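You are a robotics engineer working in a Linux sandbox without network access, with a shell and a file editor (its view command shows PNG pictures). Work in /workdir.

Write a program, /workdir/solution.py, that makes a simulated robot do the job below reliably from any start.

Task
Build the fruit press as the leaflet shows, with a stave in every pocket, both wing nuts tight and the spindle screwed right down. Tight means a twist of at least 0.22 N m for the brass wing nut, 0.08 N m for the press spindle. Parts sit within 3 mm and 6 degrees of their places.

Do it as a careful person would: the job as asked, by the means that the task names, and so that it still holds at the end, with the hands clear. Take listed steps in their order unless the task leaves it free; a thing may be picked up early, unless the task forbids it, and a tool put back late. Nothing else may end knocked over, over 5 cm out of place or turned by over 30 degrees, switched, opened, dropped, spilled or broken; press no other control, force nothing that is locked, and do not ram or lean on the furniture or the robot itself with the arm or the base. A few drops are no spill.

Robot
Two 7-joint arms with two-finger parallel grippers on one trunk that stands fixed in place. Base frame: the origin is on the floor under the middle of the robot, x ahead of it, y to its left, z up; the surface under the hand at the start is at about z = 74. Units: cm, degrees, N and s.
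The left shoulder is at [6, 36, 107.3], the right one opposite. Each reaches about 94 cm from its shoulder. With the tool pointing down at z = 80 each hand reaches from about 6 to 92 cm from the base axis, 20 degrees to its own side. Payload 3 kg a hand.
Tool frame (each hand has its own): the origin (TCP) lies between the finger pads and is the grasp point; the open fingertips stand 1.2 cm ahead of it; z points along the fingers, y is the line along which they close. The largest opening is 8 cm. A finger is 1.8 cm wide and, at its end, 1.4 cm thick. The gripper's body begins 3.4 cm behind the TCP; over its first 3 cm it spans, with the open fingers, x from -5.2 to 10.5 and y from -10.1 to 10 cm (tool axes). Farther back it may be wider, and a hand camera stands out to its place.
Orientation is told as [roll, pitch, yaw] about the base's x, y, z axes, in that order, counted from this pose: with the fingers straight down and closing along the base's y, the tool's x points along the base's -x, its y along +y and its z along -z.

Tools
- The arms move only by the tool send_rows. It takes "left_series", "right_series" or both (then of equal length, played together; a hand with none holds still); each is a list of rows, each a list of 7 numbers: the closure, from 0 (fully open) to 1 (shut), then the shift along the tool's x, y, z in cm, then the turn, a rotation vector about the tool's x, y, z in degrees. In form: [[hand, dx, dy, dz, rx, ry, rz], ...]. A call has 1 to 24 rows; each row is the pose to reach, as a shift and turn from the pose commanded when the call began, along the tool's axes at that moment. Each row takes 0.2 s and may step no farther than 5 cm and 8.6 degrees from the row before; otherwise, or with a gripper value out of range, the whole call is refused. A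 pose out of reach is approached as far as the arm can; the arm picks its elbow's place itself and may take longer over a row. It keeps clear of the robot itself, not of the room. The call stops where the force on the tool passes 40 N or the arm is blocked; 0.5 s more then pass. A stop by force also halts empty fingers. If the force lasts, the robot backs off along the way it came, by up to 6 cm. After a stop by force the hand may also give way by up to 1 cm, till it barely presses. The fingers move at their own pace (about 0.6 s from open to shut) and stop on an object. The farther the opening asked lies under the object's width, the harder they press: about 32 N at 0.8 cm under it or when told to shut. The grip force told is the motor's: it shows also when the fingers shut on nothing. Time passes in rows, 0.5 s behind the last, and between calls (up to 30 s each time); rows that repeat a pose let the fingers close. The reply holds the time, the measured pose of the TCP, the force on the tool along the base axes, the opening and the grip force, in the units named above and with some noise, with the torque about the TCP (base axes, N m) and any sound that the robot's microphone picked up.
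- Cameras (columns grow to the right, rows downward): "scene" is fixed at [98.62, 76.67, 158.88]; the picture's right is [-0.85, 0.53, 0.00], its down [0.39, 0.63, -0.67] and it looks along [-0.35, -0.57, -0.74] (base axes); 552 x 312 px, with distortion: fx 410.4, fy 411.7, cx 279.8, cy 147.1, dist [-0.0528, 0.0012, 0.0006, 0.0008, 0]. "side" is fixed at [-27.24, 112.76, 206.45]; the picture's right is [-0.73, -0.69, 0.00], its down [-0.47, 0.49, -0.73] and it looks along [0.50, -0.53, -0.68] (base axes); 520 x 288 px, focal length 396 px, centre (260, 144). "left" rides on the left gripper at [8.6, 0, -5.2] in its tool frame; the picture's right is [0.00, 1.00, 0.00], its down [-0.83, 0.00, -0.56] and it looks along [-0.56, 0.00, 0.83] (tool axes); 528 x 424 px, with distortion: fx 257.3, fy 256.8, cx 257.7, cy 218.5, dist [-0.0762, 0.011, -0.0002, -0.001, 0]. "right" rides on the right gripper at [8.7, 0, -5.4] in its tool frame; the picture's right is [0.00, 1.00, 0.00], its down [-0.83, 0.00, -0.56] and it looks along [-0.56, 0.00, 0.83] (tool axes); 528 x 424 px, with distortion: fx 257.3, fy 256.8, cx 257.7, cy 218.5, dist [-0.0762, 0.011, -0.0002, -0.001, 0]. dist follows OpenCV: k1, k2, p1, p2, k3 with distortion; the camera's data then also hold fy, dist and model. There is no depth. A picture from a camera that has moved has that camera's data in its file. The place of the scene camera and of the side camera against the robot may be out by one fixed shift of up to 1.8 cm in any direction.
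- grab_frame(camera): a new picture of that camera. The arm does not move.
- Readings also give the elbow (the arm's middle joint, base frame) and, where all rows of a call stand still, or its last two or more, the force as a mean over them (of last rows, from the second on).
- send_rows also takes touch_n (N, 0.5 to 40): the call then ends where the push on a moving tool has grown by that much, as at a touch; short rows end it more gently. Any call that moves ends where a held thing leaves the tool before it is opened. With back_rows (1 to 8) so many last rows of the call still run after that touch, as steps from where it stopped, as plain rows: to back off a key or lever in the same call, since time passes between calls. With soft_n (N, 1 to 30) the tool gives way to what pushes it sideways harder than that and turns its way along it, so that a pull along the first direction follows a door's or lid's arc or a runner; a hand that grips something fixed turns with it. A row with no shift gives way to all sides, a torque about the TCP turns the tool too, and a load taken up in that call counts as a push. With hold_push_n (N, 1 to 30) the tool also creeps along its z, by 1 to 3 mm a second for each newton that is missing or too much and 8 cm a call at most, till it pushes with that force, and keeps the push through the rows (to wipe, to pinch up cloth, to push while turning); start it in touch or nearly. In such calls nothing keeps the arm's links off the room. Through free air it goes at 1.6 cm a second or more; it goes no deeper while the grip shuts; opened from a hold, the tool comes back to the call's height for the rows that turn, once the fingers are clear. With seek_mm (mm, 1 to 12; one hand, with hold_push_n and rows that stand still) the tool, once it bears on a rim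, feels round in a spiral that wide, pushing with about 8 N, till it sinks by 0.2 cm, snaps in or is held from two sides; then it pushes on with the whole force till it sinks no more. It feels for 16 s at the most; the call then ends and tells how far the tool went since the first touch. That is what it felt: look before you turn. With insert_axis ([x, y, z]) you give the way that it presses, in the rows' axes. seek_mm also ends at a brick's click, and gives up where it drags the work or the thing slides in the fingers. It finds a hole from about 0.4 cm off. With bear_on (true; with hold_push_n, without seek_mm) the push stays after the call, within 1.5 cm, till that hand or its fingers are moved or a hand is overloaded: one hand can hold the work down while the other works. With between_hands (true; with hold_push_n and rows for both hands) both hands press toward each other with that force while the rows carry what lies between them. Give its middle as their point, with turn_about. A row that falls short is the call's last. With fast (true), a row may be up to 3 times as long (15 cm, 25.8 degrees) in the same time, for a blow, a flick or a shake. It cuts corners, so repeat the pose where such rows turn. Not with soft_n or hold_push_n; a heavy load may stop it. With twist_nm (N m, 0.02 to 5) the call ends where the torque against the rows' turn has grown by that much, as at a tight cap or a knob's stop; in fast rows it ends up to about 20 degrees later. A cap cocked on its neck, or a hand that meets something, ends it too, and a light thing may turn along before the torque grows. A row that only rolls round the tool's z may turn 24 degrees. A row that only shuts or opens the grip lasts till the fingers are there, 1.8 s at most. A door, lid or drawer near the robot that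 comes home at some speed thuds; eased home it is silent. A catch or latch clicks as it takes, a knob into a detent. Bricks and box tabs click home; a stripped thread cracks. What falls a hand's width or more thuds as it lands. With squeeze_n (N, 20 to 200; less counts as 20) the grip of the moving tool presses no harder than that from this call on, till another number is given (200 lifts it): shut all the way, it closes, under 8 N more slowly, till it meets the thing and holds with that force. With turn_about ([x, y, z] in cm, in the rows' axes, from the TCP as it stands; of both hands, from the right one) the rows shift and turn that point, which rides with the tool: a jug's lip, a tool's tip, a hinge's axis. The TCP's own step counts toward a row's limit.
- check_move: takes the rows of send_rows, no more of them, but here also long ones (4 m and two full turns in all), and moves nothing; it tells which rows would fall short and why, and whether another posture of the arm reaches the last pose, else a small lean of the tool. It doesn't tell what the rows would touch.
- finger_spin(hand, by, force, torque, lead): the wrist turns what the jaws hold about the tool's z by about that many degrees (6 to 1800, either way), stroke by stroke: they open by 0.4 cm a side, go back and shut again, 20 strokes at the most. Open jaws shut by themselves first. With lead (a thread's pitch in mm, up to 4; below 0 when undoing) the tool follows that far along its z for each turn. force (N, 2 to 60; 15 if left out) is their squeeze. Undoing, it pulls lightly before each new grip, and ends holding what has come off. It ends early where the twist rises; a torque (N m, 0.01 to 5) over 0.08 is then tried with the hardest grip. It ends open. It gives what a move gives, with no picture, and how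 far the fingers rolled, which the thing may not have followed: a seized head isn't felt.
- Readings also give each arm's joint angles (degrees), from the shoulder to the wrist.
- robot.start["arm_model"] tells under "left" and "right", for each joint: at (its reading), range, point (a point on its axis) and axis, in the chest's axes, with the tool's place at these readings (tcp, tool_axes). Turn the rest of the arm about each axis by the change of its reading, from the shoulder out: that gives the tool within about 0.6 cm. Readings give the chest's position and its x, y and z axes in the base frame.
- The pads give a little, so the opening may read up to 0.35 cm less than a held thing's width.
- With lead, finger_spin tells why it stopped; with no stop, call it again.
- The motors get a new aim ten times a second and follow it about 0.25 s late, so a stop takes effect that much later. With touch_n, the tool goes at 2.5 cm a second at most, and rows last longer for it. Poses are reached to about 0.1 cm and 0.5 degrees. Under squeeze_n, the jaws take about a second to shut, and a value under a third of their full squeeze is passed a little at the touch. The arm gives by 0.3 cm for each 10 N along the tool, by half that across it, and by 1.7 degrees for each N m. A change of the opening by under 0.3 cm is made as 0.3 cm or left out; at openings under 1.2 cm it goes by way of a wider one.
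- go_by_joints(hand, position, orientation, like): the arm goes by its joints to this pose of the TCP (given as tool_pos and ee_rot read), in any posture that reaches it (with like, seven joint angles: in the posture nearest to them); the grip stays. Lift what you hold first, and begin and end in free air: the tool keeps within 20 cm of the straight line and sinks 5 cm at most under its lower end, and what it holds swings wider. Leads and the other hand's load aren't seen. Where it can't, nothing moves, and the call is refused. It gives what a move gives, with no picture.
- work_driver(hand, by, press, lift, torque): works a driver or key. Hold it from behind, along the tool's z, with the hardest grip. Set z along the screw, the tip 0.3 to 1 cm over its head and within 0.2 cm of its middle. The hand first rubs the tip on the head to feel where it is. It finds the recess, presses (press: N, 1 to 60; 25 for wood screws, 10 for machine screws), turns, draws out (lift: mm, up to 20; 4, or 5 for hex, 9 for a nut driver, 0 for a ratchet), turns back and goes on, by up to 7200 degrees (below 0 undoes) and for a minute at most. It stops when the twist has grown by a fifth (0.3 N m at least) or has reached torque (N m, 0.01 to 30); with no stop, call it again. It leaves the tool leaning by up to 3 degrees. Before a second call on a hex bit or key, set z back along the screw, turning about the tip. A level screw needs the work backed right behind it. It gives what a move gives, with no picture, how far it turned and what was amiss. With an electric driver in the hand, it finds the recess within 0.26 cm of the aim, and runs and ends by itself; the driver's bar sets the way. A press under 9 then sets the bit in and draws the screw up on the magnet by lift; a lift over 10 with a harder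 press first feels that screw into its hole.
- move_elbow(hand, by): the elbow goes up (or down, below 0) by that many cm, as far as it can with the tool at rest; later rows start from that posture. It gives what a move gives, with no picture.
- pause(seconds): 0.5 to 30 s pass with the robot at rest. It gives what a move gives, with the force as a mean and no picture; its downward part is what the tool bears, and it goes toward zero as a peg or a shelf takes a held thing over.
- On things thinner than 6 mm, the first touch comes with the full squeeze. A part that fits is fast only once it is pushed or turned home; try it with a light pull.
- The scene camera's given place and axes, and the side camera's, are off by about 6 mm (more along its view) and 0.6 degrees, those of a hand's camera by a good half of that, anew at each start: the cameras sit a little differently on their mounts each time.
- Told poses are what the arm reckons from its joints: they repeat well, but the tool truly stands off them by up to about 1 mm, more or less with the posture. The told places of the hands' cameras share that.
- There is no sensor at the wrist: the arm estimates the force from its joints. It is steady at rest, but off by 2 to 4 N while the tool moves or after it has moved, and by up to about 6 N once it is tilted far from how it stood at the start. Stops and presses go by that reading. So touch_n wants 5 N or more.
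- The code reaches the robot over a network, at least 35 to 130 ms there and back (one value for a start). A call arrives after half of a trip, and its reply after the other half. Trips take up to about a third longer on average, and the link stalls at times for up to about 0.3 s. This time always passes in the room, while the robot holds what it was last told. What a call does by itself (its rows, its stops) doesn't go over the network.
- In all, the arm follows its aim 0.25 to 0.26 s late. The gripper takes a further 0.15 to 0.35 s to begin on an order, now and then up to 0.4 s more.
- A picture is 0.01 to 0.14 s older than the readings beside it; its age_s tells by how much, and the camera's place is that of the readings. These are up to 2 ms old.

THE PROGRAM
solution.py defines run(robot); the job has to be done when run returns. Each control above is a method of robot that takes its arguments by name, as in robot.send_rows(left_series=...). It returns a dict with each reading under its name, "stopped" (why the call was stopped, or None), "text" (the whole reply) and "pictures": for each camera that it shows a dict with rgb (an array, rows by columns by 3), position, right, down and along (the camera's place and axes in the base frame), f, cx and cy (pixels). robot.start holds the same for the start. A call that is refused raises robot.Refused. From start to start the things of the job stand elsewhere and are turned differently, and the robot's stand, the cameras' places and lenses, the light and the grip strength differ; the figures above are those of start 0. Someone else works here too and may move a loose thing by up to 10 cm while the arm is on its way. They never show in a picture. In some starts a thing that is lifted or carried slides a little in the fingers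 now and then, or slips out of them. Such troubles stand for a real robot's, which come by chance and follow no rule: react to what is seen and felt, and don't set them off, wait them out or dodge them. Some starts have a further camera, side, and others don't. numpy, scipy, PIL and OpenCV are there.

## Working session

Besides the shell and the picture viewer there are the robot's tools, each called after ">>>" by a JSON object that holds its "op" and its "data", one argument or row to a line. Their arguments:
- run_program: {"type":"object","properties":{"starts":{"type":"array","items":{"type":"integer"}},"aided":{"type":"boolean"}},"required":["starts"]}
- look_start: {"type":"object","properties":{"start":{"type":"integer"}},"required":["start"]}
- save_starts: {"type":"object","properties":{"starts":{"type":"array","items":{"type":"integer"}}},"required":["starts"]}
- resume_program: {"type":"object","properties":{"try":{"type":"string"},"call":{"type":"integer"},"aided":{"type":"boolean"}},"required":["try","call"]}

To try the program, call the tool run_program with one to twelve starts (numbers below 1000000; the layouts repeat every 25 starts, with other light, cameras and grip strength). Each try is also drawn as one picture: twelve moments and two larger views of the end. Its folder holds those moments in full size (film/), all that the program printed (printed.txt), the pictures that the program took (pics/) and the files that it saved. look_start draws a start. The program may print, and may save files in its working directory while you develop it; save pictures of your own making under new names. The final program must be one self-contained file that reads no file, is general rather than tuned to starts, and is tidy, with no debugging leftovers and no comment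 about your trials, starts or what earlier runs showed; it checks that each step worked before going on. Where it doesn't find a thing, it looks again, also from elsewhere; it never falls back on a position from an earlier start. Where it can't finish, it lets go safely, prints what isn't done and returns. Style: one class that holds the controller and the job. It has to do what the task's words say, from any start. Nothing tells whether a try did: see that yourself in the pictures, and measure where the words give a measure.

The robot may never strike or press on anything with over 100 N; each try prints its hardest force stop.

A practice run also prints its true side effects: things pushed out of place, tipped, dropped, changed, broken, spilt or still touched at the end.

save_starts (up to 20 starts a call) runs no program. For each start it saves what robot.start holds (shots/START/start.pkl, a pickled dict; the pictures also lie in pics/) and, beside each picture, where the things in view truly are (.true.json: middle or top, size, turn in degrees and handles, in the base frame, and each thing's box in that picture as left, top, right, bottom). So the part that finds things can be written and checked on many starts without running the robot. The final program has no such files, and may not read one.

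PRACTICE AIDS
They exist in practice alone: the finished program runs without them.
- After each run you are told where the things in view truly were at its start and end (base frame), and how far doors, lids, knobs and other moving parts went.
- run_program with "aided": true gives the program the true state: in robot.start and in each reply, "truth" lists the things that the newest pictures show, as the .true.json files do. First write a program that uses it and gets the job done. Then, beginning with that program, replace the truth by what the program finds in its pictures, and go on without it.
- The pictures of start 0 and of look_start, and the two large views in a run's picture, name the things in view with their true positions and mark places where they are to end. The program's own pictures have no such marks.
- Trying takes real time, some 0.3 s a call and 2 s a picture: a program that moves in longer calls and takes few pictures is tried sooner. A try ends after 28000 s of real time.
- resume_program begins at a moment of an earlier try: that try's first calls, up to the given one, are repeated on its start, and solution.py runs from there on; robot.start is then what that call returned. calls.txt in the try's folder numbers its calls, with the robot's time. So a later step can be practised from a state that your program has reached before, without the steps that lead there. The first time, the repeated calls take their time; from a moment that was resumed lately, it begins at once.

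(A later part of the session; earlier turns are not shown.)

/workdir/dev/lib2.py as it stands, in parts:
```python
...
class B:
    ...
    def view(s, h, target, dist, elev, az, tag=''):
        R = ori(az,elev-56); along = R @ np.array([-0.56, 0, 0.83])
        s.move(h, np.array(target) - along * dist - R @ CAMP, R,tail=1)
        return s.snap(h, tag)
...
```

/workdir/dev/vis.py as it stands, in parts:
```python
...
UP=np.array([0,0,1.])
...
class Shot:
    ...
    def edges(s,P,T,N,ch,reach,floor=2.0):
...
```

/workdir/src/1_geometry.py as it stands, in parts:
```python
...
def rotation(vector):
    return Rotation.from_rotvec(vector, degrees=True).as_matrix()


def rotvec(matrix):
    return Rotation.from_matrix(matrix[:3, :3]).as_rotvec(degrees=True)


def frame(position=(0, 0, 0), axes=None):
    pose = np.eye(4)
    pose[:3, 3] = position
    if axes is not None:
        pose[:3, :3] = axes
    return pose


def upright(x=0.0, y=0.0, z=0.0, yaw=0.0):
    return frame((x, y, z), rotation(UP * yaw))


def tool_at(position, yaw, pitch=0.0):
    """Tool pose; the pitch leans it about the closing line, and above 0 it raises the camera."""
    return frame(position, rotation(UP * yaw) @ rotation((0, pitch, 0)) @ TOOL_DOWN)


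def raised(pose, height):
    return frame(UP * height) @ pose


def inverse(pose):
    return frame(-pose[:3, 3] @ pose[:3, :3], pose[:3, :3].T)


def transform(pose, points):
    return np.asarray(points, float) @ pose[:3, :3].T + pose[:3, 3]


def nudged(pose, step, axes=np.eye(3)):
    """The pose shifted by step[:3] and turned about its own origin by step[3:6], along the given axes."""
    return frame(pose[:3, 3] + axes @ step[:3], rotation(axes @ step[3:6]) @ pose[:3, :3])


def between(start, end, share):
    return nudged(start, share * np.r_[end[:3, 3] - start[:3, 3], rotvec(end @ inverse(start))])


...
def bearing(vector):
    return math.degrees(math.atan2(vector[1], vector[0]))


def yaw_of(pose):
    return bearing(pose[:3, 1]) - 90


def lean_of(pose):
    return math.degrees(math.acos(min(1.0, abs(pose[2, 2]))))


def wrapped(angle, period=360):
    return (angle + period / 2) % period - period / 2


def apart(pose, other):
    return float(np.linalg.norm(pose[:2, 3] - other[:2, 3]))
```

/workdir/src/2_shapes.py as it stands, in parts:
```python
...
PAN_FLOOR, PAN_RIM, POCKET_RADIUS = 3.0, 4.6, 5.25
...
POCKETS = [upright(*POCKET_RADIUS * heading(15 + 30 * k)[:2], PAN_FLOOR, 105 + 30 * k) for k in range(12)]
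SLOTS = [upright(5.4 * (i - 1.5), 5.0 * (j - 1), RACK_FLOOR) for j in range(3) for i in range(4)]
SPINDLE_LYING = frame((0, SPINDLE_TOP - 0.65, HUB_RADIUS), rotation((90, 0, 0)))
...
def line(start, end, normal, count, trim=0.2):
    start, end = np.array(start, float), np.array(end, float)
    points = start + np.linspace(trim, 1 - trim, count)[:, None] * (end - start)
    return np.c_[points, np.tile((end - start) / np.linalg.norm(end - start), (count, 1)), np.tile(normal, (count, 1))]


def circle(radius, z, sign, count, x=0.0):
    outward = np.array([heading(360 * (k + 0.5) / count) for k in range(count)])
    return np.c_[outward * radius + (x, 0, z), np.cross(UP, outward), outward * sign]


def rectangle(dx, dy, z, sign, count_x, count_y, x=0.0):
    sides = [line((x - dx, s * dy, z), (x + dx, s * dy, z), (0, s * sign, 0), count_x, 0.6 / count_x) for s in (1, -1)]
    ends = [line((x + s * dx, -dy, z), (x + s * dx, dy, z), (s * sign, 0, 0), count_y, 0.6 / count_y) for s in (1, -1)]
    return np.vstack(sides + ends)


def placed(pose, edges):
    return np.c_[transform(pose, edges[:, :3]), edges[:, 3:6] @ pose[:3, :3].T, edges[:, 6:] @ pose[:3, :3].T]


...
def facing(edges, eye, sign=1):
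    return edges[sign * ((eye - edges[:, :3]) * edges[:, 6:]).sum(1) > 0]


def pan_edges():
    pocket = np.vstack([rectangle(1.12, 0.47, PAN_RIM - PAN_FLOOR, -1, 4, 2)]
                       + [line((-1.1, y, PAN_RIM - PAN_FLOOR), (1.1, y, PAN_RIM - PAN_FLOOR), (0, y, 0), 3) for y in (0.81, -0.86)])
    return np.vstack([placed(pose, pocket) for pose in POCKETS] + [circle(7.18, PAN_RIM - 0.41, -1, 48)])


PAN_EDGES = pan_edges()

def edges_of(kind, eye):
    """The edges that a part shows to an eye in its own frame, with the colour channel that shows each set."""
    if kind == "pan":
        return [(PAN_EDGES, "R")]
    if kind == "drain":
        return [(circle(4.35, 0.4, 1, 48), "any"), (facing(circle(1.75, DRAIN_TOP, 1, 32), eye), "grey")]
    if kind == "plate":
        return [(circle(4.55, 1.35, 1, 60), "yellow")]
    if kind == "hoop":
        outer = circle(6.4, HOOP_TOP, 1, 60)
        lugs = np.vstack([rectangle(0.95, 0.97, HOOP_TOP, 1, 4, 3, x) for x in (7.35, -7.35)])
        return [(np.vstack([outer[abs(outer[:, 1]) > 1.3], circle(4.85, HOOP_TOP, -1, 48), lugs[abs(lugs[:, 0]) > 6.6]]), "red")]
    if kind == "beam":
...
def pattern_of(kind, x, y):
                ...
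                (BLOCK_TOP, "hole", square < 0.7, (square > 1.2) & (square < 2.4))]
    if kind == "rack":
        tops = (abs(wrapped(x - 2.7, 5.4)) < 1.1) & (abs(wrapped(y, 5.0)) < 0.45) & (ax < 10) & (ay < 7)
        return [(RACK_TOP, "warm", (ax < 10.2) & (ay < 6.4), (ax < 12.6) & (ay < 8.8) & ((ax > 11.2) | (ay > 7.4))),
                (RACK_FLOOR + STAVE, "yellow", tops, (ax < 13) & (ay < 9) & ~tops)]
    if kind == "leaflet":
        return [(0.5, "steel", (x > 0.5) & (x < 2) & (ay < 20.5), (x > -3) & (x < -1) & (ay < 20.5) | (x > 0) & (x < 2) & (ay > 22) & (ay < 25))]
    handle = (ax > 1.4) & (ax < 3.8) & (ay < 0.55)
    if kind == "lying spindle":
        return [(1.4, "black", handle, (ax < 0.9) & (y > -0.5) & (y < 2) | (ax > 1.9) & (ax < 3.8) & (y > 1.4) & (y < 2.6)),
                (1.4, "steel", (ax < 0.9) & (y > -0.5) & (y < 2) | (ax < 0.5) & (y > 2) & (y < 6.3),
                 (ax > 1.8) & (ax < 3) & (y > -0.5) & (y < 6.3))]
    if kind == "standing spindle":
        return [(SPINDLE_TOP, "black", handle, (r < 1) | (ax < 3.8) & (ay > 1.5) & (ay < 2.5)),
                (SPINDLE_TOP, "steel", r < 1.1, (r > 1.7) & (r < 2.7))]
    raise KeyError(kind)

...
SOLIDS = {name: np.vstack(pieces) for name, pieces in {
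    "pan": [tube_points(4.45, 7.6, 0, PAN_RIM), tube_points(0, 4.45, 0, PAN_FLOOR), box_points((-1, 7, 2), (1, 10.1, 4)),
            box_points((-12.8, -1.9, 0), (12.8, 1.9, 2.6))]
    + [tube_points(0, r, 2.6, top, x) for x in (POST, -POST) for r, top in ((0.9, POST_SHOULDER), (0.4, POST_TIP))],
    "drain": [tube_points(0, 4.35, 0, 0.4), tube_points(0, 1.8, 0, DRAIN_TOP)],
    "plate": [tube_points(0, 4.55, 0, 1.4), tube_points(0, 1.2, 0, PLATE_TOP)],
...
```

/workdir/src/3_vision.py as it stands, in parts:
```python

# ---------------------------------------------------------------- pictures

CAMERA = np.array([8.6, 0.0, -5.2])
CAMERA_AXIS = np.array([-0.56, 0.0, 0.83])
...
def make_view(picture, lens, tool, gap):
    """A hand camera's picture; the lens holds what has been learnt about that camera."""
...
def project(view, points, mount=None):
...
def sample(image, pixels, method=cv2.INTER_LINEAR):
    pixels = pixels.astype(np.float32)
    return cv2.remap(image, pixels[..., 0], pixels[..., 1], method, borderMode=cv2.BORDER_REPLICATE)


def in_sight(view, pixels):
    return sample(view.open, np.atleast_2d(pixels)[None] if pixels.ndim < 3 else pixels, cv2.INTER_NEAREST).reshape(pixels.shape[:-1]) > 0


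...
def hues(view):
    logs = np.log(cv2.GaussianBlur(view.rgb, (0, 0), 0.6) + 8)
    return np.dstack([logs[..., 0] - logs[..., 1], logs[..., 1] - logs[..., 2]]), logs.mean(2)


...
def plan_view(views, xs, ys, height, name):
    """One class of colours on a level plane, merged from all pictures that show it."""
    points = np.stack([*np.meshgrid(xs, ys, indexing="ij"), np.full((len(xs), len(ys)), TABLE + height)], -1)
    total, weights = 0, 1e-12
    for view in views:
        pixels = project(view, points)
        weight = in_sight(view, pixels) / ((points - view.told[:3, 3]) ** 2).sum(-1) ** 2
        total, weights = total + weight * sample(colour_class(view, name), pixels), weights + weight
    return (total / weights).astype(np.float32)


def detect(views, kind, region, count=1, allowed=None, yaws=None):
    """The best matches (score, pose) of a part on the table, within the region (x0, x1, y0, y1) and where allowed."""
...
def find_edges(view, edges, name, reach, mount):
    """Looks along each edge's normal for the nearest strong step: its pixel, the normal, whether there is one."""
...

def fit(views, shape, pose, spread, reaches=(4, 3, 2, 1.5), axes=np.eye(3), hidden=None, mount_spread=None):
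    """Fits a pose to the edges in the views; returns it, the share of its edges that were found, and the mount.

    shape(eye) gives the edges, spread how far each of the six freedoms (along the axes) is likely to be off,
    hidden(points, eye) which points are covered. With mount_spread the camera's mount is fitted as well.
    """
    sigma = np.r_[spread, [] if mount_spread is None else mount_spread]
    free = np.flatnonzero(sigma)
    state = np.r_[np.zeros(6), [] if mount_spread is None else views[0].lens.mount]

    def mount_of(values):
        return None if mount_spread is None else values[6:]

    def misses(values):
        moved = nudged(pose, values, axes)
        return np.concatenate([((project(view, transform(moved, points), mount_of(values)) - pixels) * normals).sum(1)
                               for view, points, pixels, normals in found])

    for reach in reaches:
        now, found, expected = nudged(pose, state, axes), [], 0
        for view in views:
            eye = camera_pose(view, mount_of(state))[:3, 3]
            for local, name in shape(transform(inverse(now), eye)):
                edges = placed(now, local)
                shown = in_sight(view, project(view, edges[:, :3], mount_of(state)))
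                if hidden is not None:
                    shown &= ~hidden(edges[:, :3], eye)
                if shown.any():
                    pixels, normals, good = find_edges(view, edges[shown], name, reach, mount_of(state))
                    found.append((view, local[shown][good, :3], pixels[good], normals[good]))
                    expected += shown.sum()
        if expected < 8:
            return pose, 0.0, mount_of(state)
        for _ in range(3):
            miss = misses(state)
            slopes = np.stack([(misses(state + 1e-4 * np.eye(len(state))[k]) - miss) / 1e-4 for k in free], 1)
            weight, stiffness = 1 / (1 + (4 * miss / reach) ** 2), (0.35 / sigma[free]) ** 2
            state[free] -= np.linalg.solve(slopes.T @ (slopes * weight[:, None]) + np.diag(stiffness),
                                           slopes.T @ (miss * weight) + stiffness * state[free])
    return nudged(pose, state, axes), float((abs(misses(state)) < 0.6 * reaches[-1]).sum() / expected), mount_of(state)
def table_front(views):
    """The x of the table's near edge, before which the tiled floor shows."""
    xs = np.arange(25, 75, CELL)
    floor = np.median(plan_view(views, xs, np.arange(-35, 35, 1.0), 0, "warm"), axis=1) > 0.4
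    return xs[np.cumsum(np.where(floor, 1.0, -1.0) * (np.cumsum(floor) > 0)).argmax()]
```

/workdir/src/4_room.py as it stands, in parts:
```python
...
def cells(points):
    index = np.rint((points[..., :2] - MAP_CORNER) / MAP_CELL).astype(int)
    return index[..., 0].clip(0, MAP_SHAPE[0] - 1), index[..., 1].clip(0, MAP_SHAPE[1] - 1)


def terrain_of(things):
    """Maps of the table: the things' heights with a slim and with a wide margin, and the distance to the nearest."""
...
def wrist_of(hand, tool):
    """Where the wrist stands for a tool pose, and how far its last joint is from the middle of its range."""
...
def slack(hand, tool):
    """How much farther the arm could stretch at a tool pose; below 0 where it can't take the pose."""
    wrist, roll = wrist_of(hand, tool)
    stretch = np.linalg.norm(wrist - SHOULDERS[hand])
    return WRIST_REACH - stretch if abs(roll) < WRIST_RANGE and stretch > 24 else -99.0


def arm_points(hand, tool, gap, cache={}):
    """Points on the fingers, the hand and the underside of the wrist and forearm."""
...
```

View /workdir/tmp/a.png

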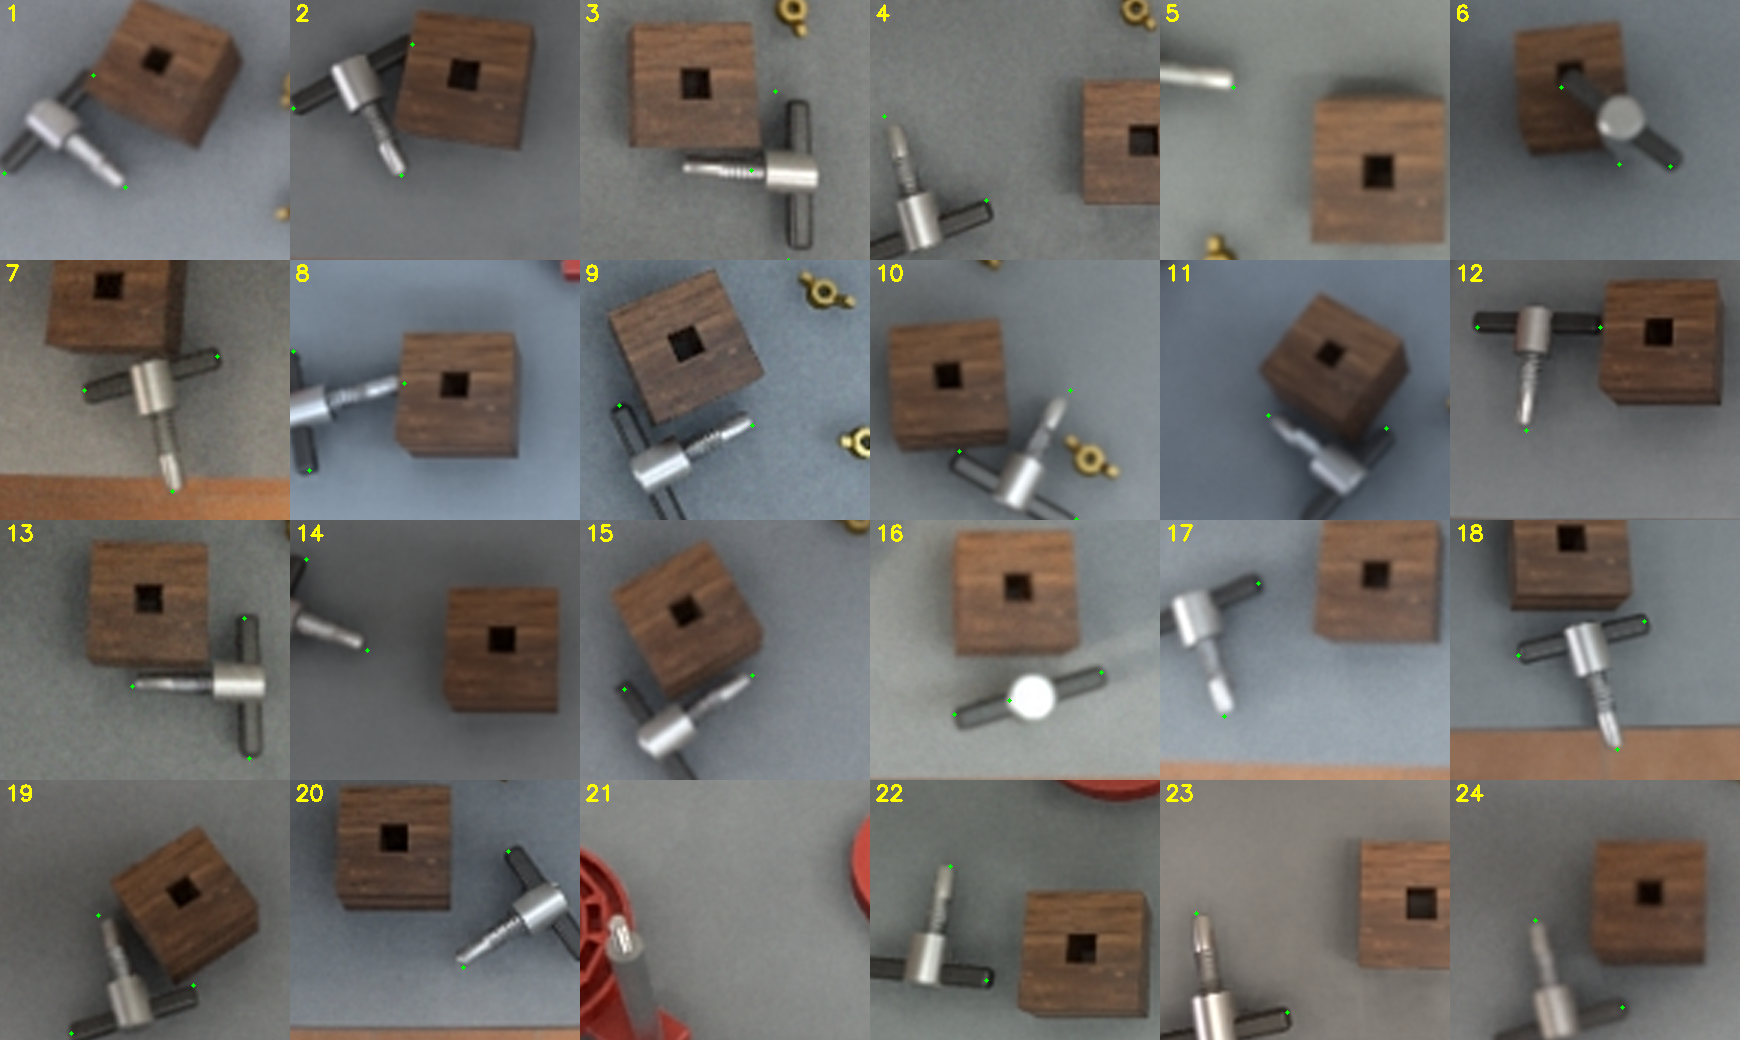

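```bash
cd /workdir
python3 - <<'E'
s=open('src/2_shapes.py').read()
a=s.index('def pan_edges():'); b=s.index('def edges_of')
s=s[:a]+'''def pan_edges(empty):
    """The sharp edges of the pan's rim, with the mouths of the pockets that are still empty."""
    z = PAN_RIM - PAN_FLOOR
    walls = np.vstack([line((-1.1, y, z), (1.1, y, z), (0, y, 0), 3) for y in (0.81, -0.86)])
    mouths = [placed(POCKETS[k], rectangle(1.12, 0.47, z, -1, 4, 2)) for k in empty]
    return np.vstack(mouths + [placed(pose, walls) for pose in POCKETS] + [circle(7.18, PAN_RIM - 0.41, -1, 48)])


'''+s[b:]
s=s.replace('''        return [(PAN_EDGES, "R")]
''','''        rim, arms = circle(7.58, PAN_RIM - 0.45, 1, 72), rectangle(12.7, 1.85, 2.5, 1, 30, 5)
        return [(facing(np.vstack([rim[abs(rim[:, 1]) > 2.2], arms[abs(arms[:, 0]) > 8.3]]), eye, -1), "red")]
''')
open('src/2_shapes.py','w').write(s)
s=open('src/3_vision.py').read()
s=s.replace('''def fit(views, shape, pose, spread, reaches=(4, 3, 2, 1.5), axes=np.eye(3), hidden=None, mount_spread=None):''','''def depth_map(view, points):
    """How far the nearest of the points is in each patch of 4 x 4 pixels and its neighbours."""
    depth = np.full((view.rgb.shape[0] // 4 + 2, view.rgb.shape[1] // 4 + 2), 999, np.float32)
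    ahead = (points - view.told[:3, 3]) @ view.told[:3, 2] > 2
    np.minimum.at(depth, patches(view, points[ahead]), np.linalg.norm(points[ahead] - view.told[:3, 3], axis=1))
    return cv2.erode(depth, np.ones((3, 3)))


def patches(view, points):
    u, v = (project(view, points) // 4).astype(int).T + 1
    return v.clip(0, view.rgb.shape[0] // 4 + 1), u.clip(0, view.rgb.shape[1] // 4 + 1)


def fit(views, shape, pose, spread, reaches=(4, 3, 2, 1.5), axes=np.eye(3), cover=None, mount_spread=None):''')
s=s.replace("hidden(points, eye) which points are covered. With","cover the points of things that may hide it. With")
s=s.replace('''    def mount_of(values):''','''    depths = [None if cover is None else depth_map(view, cover) for view in views]

    def mount_of(values):''').replace('''views[0].lens.mount]

    depths''','''views[0].lens.mount]
    depths''')
s=s.replace('''        for view in views:
            eye = camera''','''        for view, depth in zip(views, depths):
            eye = camera''')
s=s.replace('''                if hidden is not None:
                    shown &= ~hidden(edges[:, :3], eye)''','''                if depth is not None:
                    shown &= np.linalg.norm(edges[:, :3] - view.told[:3, 3], axis=1) < depth[patches(view, edges[:, :3])] + 1.8''')
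s=s.replace('''        if expected < 8:''','''        if sum(len(points) for _, points, _, _ in found) < 8:''')
s=s.replace('''                if shown.any():
                    pixels, normals, good = find_edges(view, edges[shown], name, reach, mount_of(state))
''','''                if shown.any():
                    pixels, normals, good = find_edges(view, edges[shown], name, reach, mount_of(state))
''')
s=s.replace('''    return sample(view.open, np.atleast_2d(pixels)[None] if pixels.ndim < 3 else pixels, cv2.INTER_NEAREST).reshape(pixels.shape[:-1]) > 0''','''    u, v = np.moveaxis(np.rint(pixels).astype(int), -1, 0)
    return view.open[v.clip(0, view.open.shape[0] - 1), u.clip(0, view.open.shape[1] - 1)] > 0''')
s+='''
def table_hue(views):
    """The table's colour as a camera shows it."""
    points = np.array([(x, y, TABLE) for x in range(60, 85) for y in range(-55, 55, 2)])
    pixels = [project(view, points) for view in views]
    return np.median(np.vstack([sample(hues(view)[0], at[None])[0][in_sight(view, at)] for view, at in zip(views, pixels)]), axis=0)

'''
open('src/3_vision.py','w').write(s)
E
cat > src/5_arms.py <<'E'

class PressBuilder:
    """Moves the arms, keeps track of the things on the table and does the job.

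    A step that finds that something went wrong raises RuntimeError; it is then tried again from a new look.
    """

    def __init__(self, robot):
        self.robot, self.reading = robot, robot.start
        self.aim = {hand: self.tool(hand) for hand in SHOULDERS}
        self.opening = {hand: 8.0 for hand in SHOULDERS}
        self.lens = {hand: SimpleNamespace(mount=np.zeros(6), table_hue=None) for hand in SHOULDERS}
        self.things = {}
        self.load = None
        self.front = None
        self.pan_hand = None

    # ------------------------------------------------------------ arms

    def tool(self, hand):
        axes = Rotation.from_euler("xyz", self.reading[hand + "_ee_rot"], degrees=True).as_matrix()
        return frame(self.reading[hand + "_tool_pos"], axes @ TOOL_DOWN)

    def gap(self, hand):
        return self.reading[hand + "_finger_gap"]

    def send(self, hand, steps, **options):
        """One call of rows, given as poses in the frame of the present aim; returns why it stopped."""
        rows = [[1 - self.opening[hand] / 8, *step[:3, 3].tolist(), *rotvec(step).tolist()] for step in steps]
        self.reading = self.robot.send_rows(**{hand + "_series": rows}, **options)
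        return self.reading["stopped"] or ("out of reach" if "out of reach" in self.reading["text"] else None)

    def follow(self, hand, poses, free=True, **options):
        """Takes the tool through closely spaced poses; returns why it stopped early, or None.

        In free air half of the error that remains is taken into the aim, so that the next move makes up for it.
        """
        while poses:
            start = self.aim[hand]
            steps = [inverse(start) @ pose for pose in poses[:24]]
            count = next((k for k, step in enumerate(steps) if np.linalg.norm(rotvec(step)) > 100), len(steps))
            stopped = self.send(hand, steps[:count], **options)
            reached, poses = poses[count - 1], poses[count:]
            if not stopped:
                self.aim[hand] = between(reached, self.tool(hand), 0.5) if free else reached
            elif "touch_n" in options and apart(start, reached) < 0.2:
                self.aim[hand] = raised(reached, self.tool(hand)[2, 3] - reached[2, 3])
            else:
                self.aim[hand] = self.tool(hand)
            self.check_load(hand)
            if stopped:
                return stopped
        return None

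    def check_load(self, hand):
        if self.load and self.load.hand == hand and self.gap(hand) < self.load.gap - 0.35:
            name, self.load = self.load.name, None
            self.things[name].pose = None
            raise RuntimeError(f"the {name} slipped out of the fingers")

    def path(self, hand, start, end, step=4.4):
        """Poses from start to end along a straight line, turning the way round that the wrist allows."""
        def wrist_yaw(pose):
            natural = bearing(pose[:3, 3] - SHOULDERS[hand]) + WRIST_MIDDLE[hand] + wrist_of(hand, pose)[1]
            return natural + wrapped(yaw_of(pose) - natural)
        first, last = wrist_yaw(start), wrist_yaw(end)
        level = [frame(pose[:3, 3], rotation(-UP * yaw) @ pose[:3, :3]) for pose, yaw in ((start, first), (end, last))]
        turn = math.hypot(last - first, np.linalg.norm(rotvec(level[1] @ inverse(level[0]))))
        count = max(1, math.ceil(np.linalg.norm(end[:3, 3] - start[:3, 3]) / step), math.ceil(turn / 7))
        return [nudged(between(*level, share), np.r_[0, 0, 0, UP * (first + share * (last - first))])
                for share in np.arange(1, count + 1) / count]

    def move(self, hand, pose, step=4.4, **options):
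        return self.follow(hand, self.path(hand, self.aim[hand], pose, step), **options)

    def settle(self, hand, pose, lever=0.0):
        """Goes to a nearby pose and corrects till a point that far ahead of the TCP is where it should be."""
        for _ in range(4):
            if self.move(hand, pose):
                raise RuntimeError("the hand was stopped on its way")
            miss = transform(self.tool(hand), UP * lever) - transform(pose, UP * lever)
            if np.linalg.norm(miss[:2]) < 0.04:
                break

    def lower(self, hand, pose, force=8, step=0.25):
        """Goes straight down towards the pose till it touches; returns how far above it the tool stands."""
        self.move(hand, pose, step, free=False, touch_n=force)
        return self.tool(hand)[2, 3] - pose[2, 3]

    def grip(self, hand, opening):
        self.opening[hand] = min(opening, 8.0)
        self.send(hand, [np.eye(4)])
        return self.gap(hand)

    def headroom(self, hand, tool, terrain):
        """How far the hand and its load are above everything near them."""
        points = arm_points(hand, tool, max(self.opening[hand], self.gap(hand)))
        if self.load and self.load.hand == hand:
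            points = np.vstack([points, transform(tool @ self.load.hold, SOLIDS[self.things[self.load.name].kind][::7])])
        return (points[:, 2] - np.maximum(terrain.wide[cells(points)], TABLE)).min()

    def travel(self, hand, goal):
        """Up, across above everything on the way, and down to the goal."""
        self.park("left" if hand == "right" else "right")
        self.go(hand, goal)

    def go(self, hand, goal):
        terrain = self.terrain()
        for _ in range(3):
            start = self.aim[hand]
            stops = [start, goal]
            if apart(start, goal) > 6 and lean_of(start) > 5 and slack(hand, tool_at(start[:3, 3], yaw_of(start))) < 1:
                stops.insert(1, self.drawn_in(hand, start))
            if apart(start, goal) > 6 and lean_of(goal) > 5 and slack(hand, tool_at(goal[:3, 3], yaw_of(goal))) < 1:
                stops.insert(-1, self.drawn_in(hand, goal))
            way = [start] + [pose for a, b in zip(stops, stops[1:]) for pose in self.path(hand, a, b)]
            needed = max(pose[2, 3] + 2.0 - self.headroom(hand, pose, terrain) for pose in way)
            way = [raised(pose, max(0.0, needed - pose[2, 3])) for pose in way]
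            poses = [pose for a, b in zip([start] + way, way + [goal]) if not np.allclose(a, b, atol=1e-3)
                     for pose in self.path(hand, a, b, 4.6)]
            stopped = self.follow(hand, poses)
            if not stopped:
                return
            if stopped != "out of reach":
                break
        raise RuntimeError(f"the {hand} hand was stopped on its way: {stopped}")

    @staticmethod
    def drawn_in(hand, pose):
        """The pose brought near enough to the shoulder to stand the tool upright."""
        outward = (pose[:3, 3] - SHOULDERS[hand]) * (1, 1, 0)
        return tool_at(pose[:3, 3] - outward * max(0.0, 1 - 76 / np.linalg.norm(outward)), yaw_of(pose))

    def park(self, hand):
        rest = tool_at((40, SHOULDERS[hand][1] * 1.35, 103), 0)
        if apart(self.aim[hand], rest) > 1:
            self.go(hand, rest)

E
cat > src/6_eyes.py <<'E'
    # ------------------------------------------------------------ eyes

    def known(self, *without):
        """The things whose place is known, apart from the one in the hand and those named."""
        return [thing for name, thing in self.things.items()
                if thing.pose is not None and name not in without and not (self.load and self.load.name == name)]

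    def terrain(self, *without):
        return terrain_of(self.known(*without))

    def cover(self, near, *without):
        """Points on whatever may hide something near a pose from a camera."""
        points = [transform(thing.pose, SOLIDS[thing.kind]) for thing in self.known("leaflet", *without) if apart(thing.pose, near) < 24]
        if self.load and self.load.name not in without:
            points.append(transform(self.tool(self.load.hand) @ self.load.hold, SOLIDS[self.things[self.load.name].kind]))
        return np.vstack(points) if points else None

    def look(self, hand):
        self.send(hand, [np.eye(4)])
        self.check_load(hand)
        picture = self.robot.grab_frame(camera=hand)["pictures"][hand]
        return make_view(picture, self.lens[hand], self.tool(hand), self.gap(hand))

    def look_at(self, hand, point, distance=24.0, turn=0.0, aside=0.0, pitches=(12, 0, -10, -20, -30)):
        """A picture of a point from the side that is turned so far from the shoulder's; None if the arm can't get there."""
        terrain = self.terrain()
        for pitch in pitches:
            tool = tool_at(point, bearing(point - SHOULDERS[hand]) + turn, pitch)
            tool = tool @ frame((0, aside, 0) - CAMERA - distance * CAMERA_AXIS)
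            tool = raised(tool, max(0.0, 2.0 - self.headroom(hand, tool, terrain)))
            if slack(hand, tool) > 0.5:
                self.travel(hand, tool)
                return self.look(hand)
        return None

    def overview(self, sway=0.0):
        """Two pictures of the table from each hand; the sway moves the places that they are taken from."""
        views = []
        for hand, side in (("right", -1), ("left", 1)):
            for camera, pitch in (((50 + sway, side * (20 - sway), 120 - sway), 14), ((62 - sway, side * (42 + sway), 116), 8)):
                self.travel(hand, tool_at(camera, 0, pitch) @ frame(-CAMERA))
                views.append(self.look(hand))
            if self.lens[hand].table_hue is None:
                self.lens[hand].table_hue = table_hue(views[-2:])
        return views

    def note(self, name, kind, pose):
        self.things.setdefault(name, SimpleNamespace(kind=kind, pose=None, fitted=False)).pose = pose

    def recognise(self, views):
        """Finds every thing on the table in the overview, the large ones first so that they can't be taken for small ones."""
        self.front, self.things = table_front(views), {}
        region = (self.front + 1, 103, -72, 68)
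        for kind, room in (("pan", 0), ("leaflet", 0), ("beam", 1), ("hoop", 4), ("rack", 5), ("plate", 3), ("block", 2.5),
                           ("drain", 3.5), ("nut", 1), ("lying spindle", 0.1)):
            distance = self.terrain().distance
            if kind == "leaflet":
                matches = detect(views, kind, (self.things["pan"].pose[0, 3] + 8, 115, -30, 45), yaws=np.arange(-14, 15, 2))
            else:
                matches = detect(views, kind, region, 2, lambda at: distance[cells(at)] >= room)
            pose = matches[0][1]
            if kind == "nut":
                self.note("first nut", kind, pose)
                self.note("second nut", kind, matches[1][1])
            elif kind == "lying spindle":
                self.note("spindle", "spindle", pose @ SPINDLE_LYING)
            else:
                self.note(kind, kind, pose)
            if kind == "rack":
                pose = upright(*pose[:3, 3], 90 + wrapped(yaw_of(pose) - 90, 180))
                self.things["rack"].pose = pose
                for k, slot in enumerate(SLOTS):
                    self.note(f"stave {k + 1}", "stave", pose @ slot)

    def empty_pockets(self):
        filled = [thing.pose for thing in self.things.values() if thing.kind == "stave" and thing.fitted]
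        return [k for k in range(12) if all(apart(self.things["pan"].pose @ POCKETS[k], pose) > 1 for pose in filled)]

    def shift_press(self, pose):
        """Notes a new pose of the pan and of all that is fitted to it."""
        change = pose @ inverse(self.things["pan"].pose)
        for name, thing in self.things.items():
            if name == "pan" or thing.fitted:
                thing.pose = change @ thing.pose

    def fit_pan(self, views, mount_spread=None):
        """Measures the pan where it was last seen; tells whether it is there."""
        pan, spread = self.things["pan"].pose, (1, 1, 0, 0, 0, 4)
        rim, cover = [(pan_edges(self.empty_pockets()), "R")], self.cover(pan)
        for rough in (False, True) if mount_spread is None else (True,):
            pose = pan
            if rough:
                pose, _, mount = fit(views, lambda eye: edges_of("pan", eye), pan, spread, (16, 11, 7, 4, 3), cover=cover, mount_spread=mount_spread)
                if mount_spread is not None:
                    views[0].lens.mount = mount
            pose, share, mount = fit(views, lambda eye: rim, pose, spread, (3, 2.5, 2, 1.5), cover=cover, mount_spread=mount_spread)
            if share > 0.7:
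                self.shift_press(pose)
                if mount_spread is not None:
                    views[0].lens.mount = mount
                return True
        return False

    def calibrate(self, hand):
        """Finds how the hand's camera sits on its mount, from pictures of the pan taken all round."""
        middle, way = transform(self.things["pan"].pose, UP * PAN_RIM), np.sign(WRIST_MIDDLE[hand])
        views = [self.look_at(hand, middle, distance, way * turn, aside, pitches)
                 for turn, distance, aside, pitches in ((-85, 24, 0, (12, 0)), (0, 23, 10, (0, -10, -20)), (0, 27, -10, (0, -10, -20)),
                                                        (85, 24, 0, (12, 0)), (170, 23, 9, (15, 25)), (170, 26, -9, (25, 15)))]
        views = [view for view in views if view]
        if len(views) < 3 or not self.fit_pan(views, (0.5, 0.5, 0.7, 0.5, 0.5, 0.5)):
            raise RuntimeError("the pan is not where it was seen")

    def measure(self, name, views, reaches=(9, 6, 4, 3, 2, 1.5)):
        """Measures a loose thing where it was last seen; tells whether it is there."""
        thing = self.things[name]
        turn = 0 if thing.kind in ("drain", "plate") else 8
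        pose, share, _ = fit(views, lambda eye: edges_of(thing.kind, eye), thing.pose, (1, 1, 0.03, 0, 0, turn), reaches,
                             cover=self.cover(thing.pose, name))
        if share > 0.55:
            thing.pose = pose
        return share > 0.55

    def measure_load(self, view):
        """Measures how the part sits in the fingers; tells whether it was seen."""
        load = self.load
        kind, hold = self.things[load.name].kind, load.hold

        def shape(eye):
            return [(placed(hold, edges), name) for edges, name in edges_of(kind, transform(inverse(hold), eye))]
        pose, share, _ = fit([view], shape, view.tool, (0.3, 0.1, 0.2, 0.5, 3, 0.7), (10, 7, 5, 3, 2), view.tool[:3, :3])
        if share > 0.55:
            load.hold = inverse(view.tool) @ pose @ hold
        return share > 0.55

E
```

```text
(no output)
```

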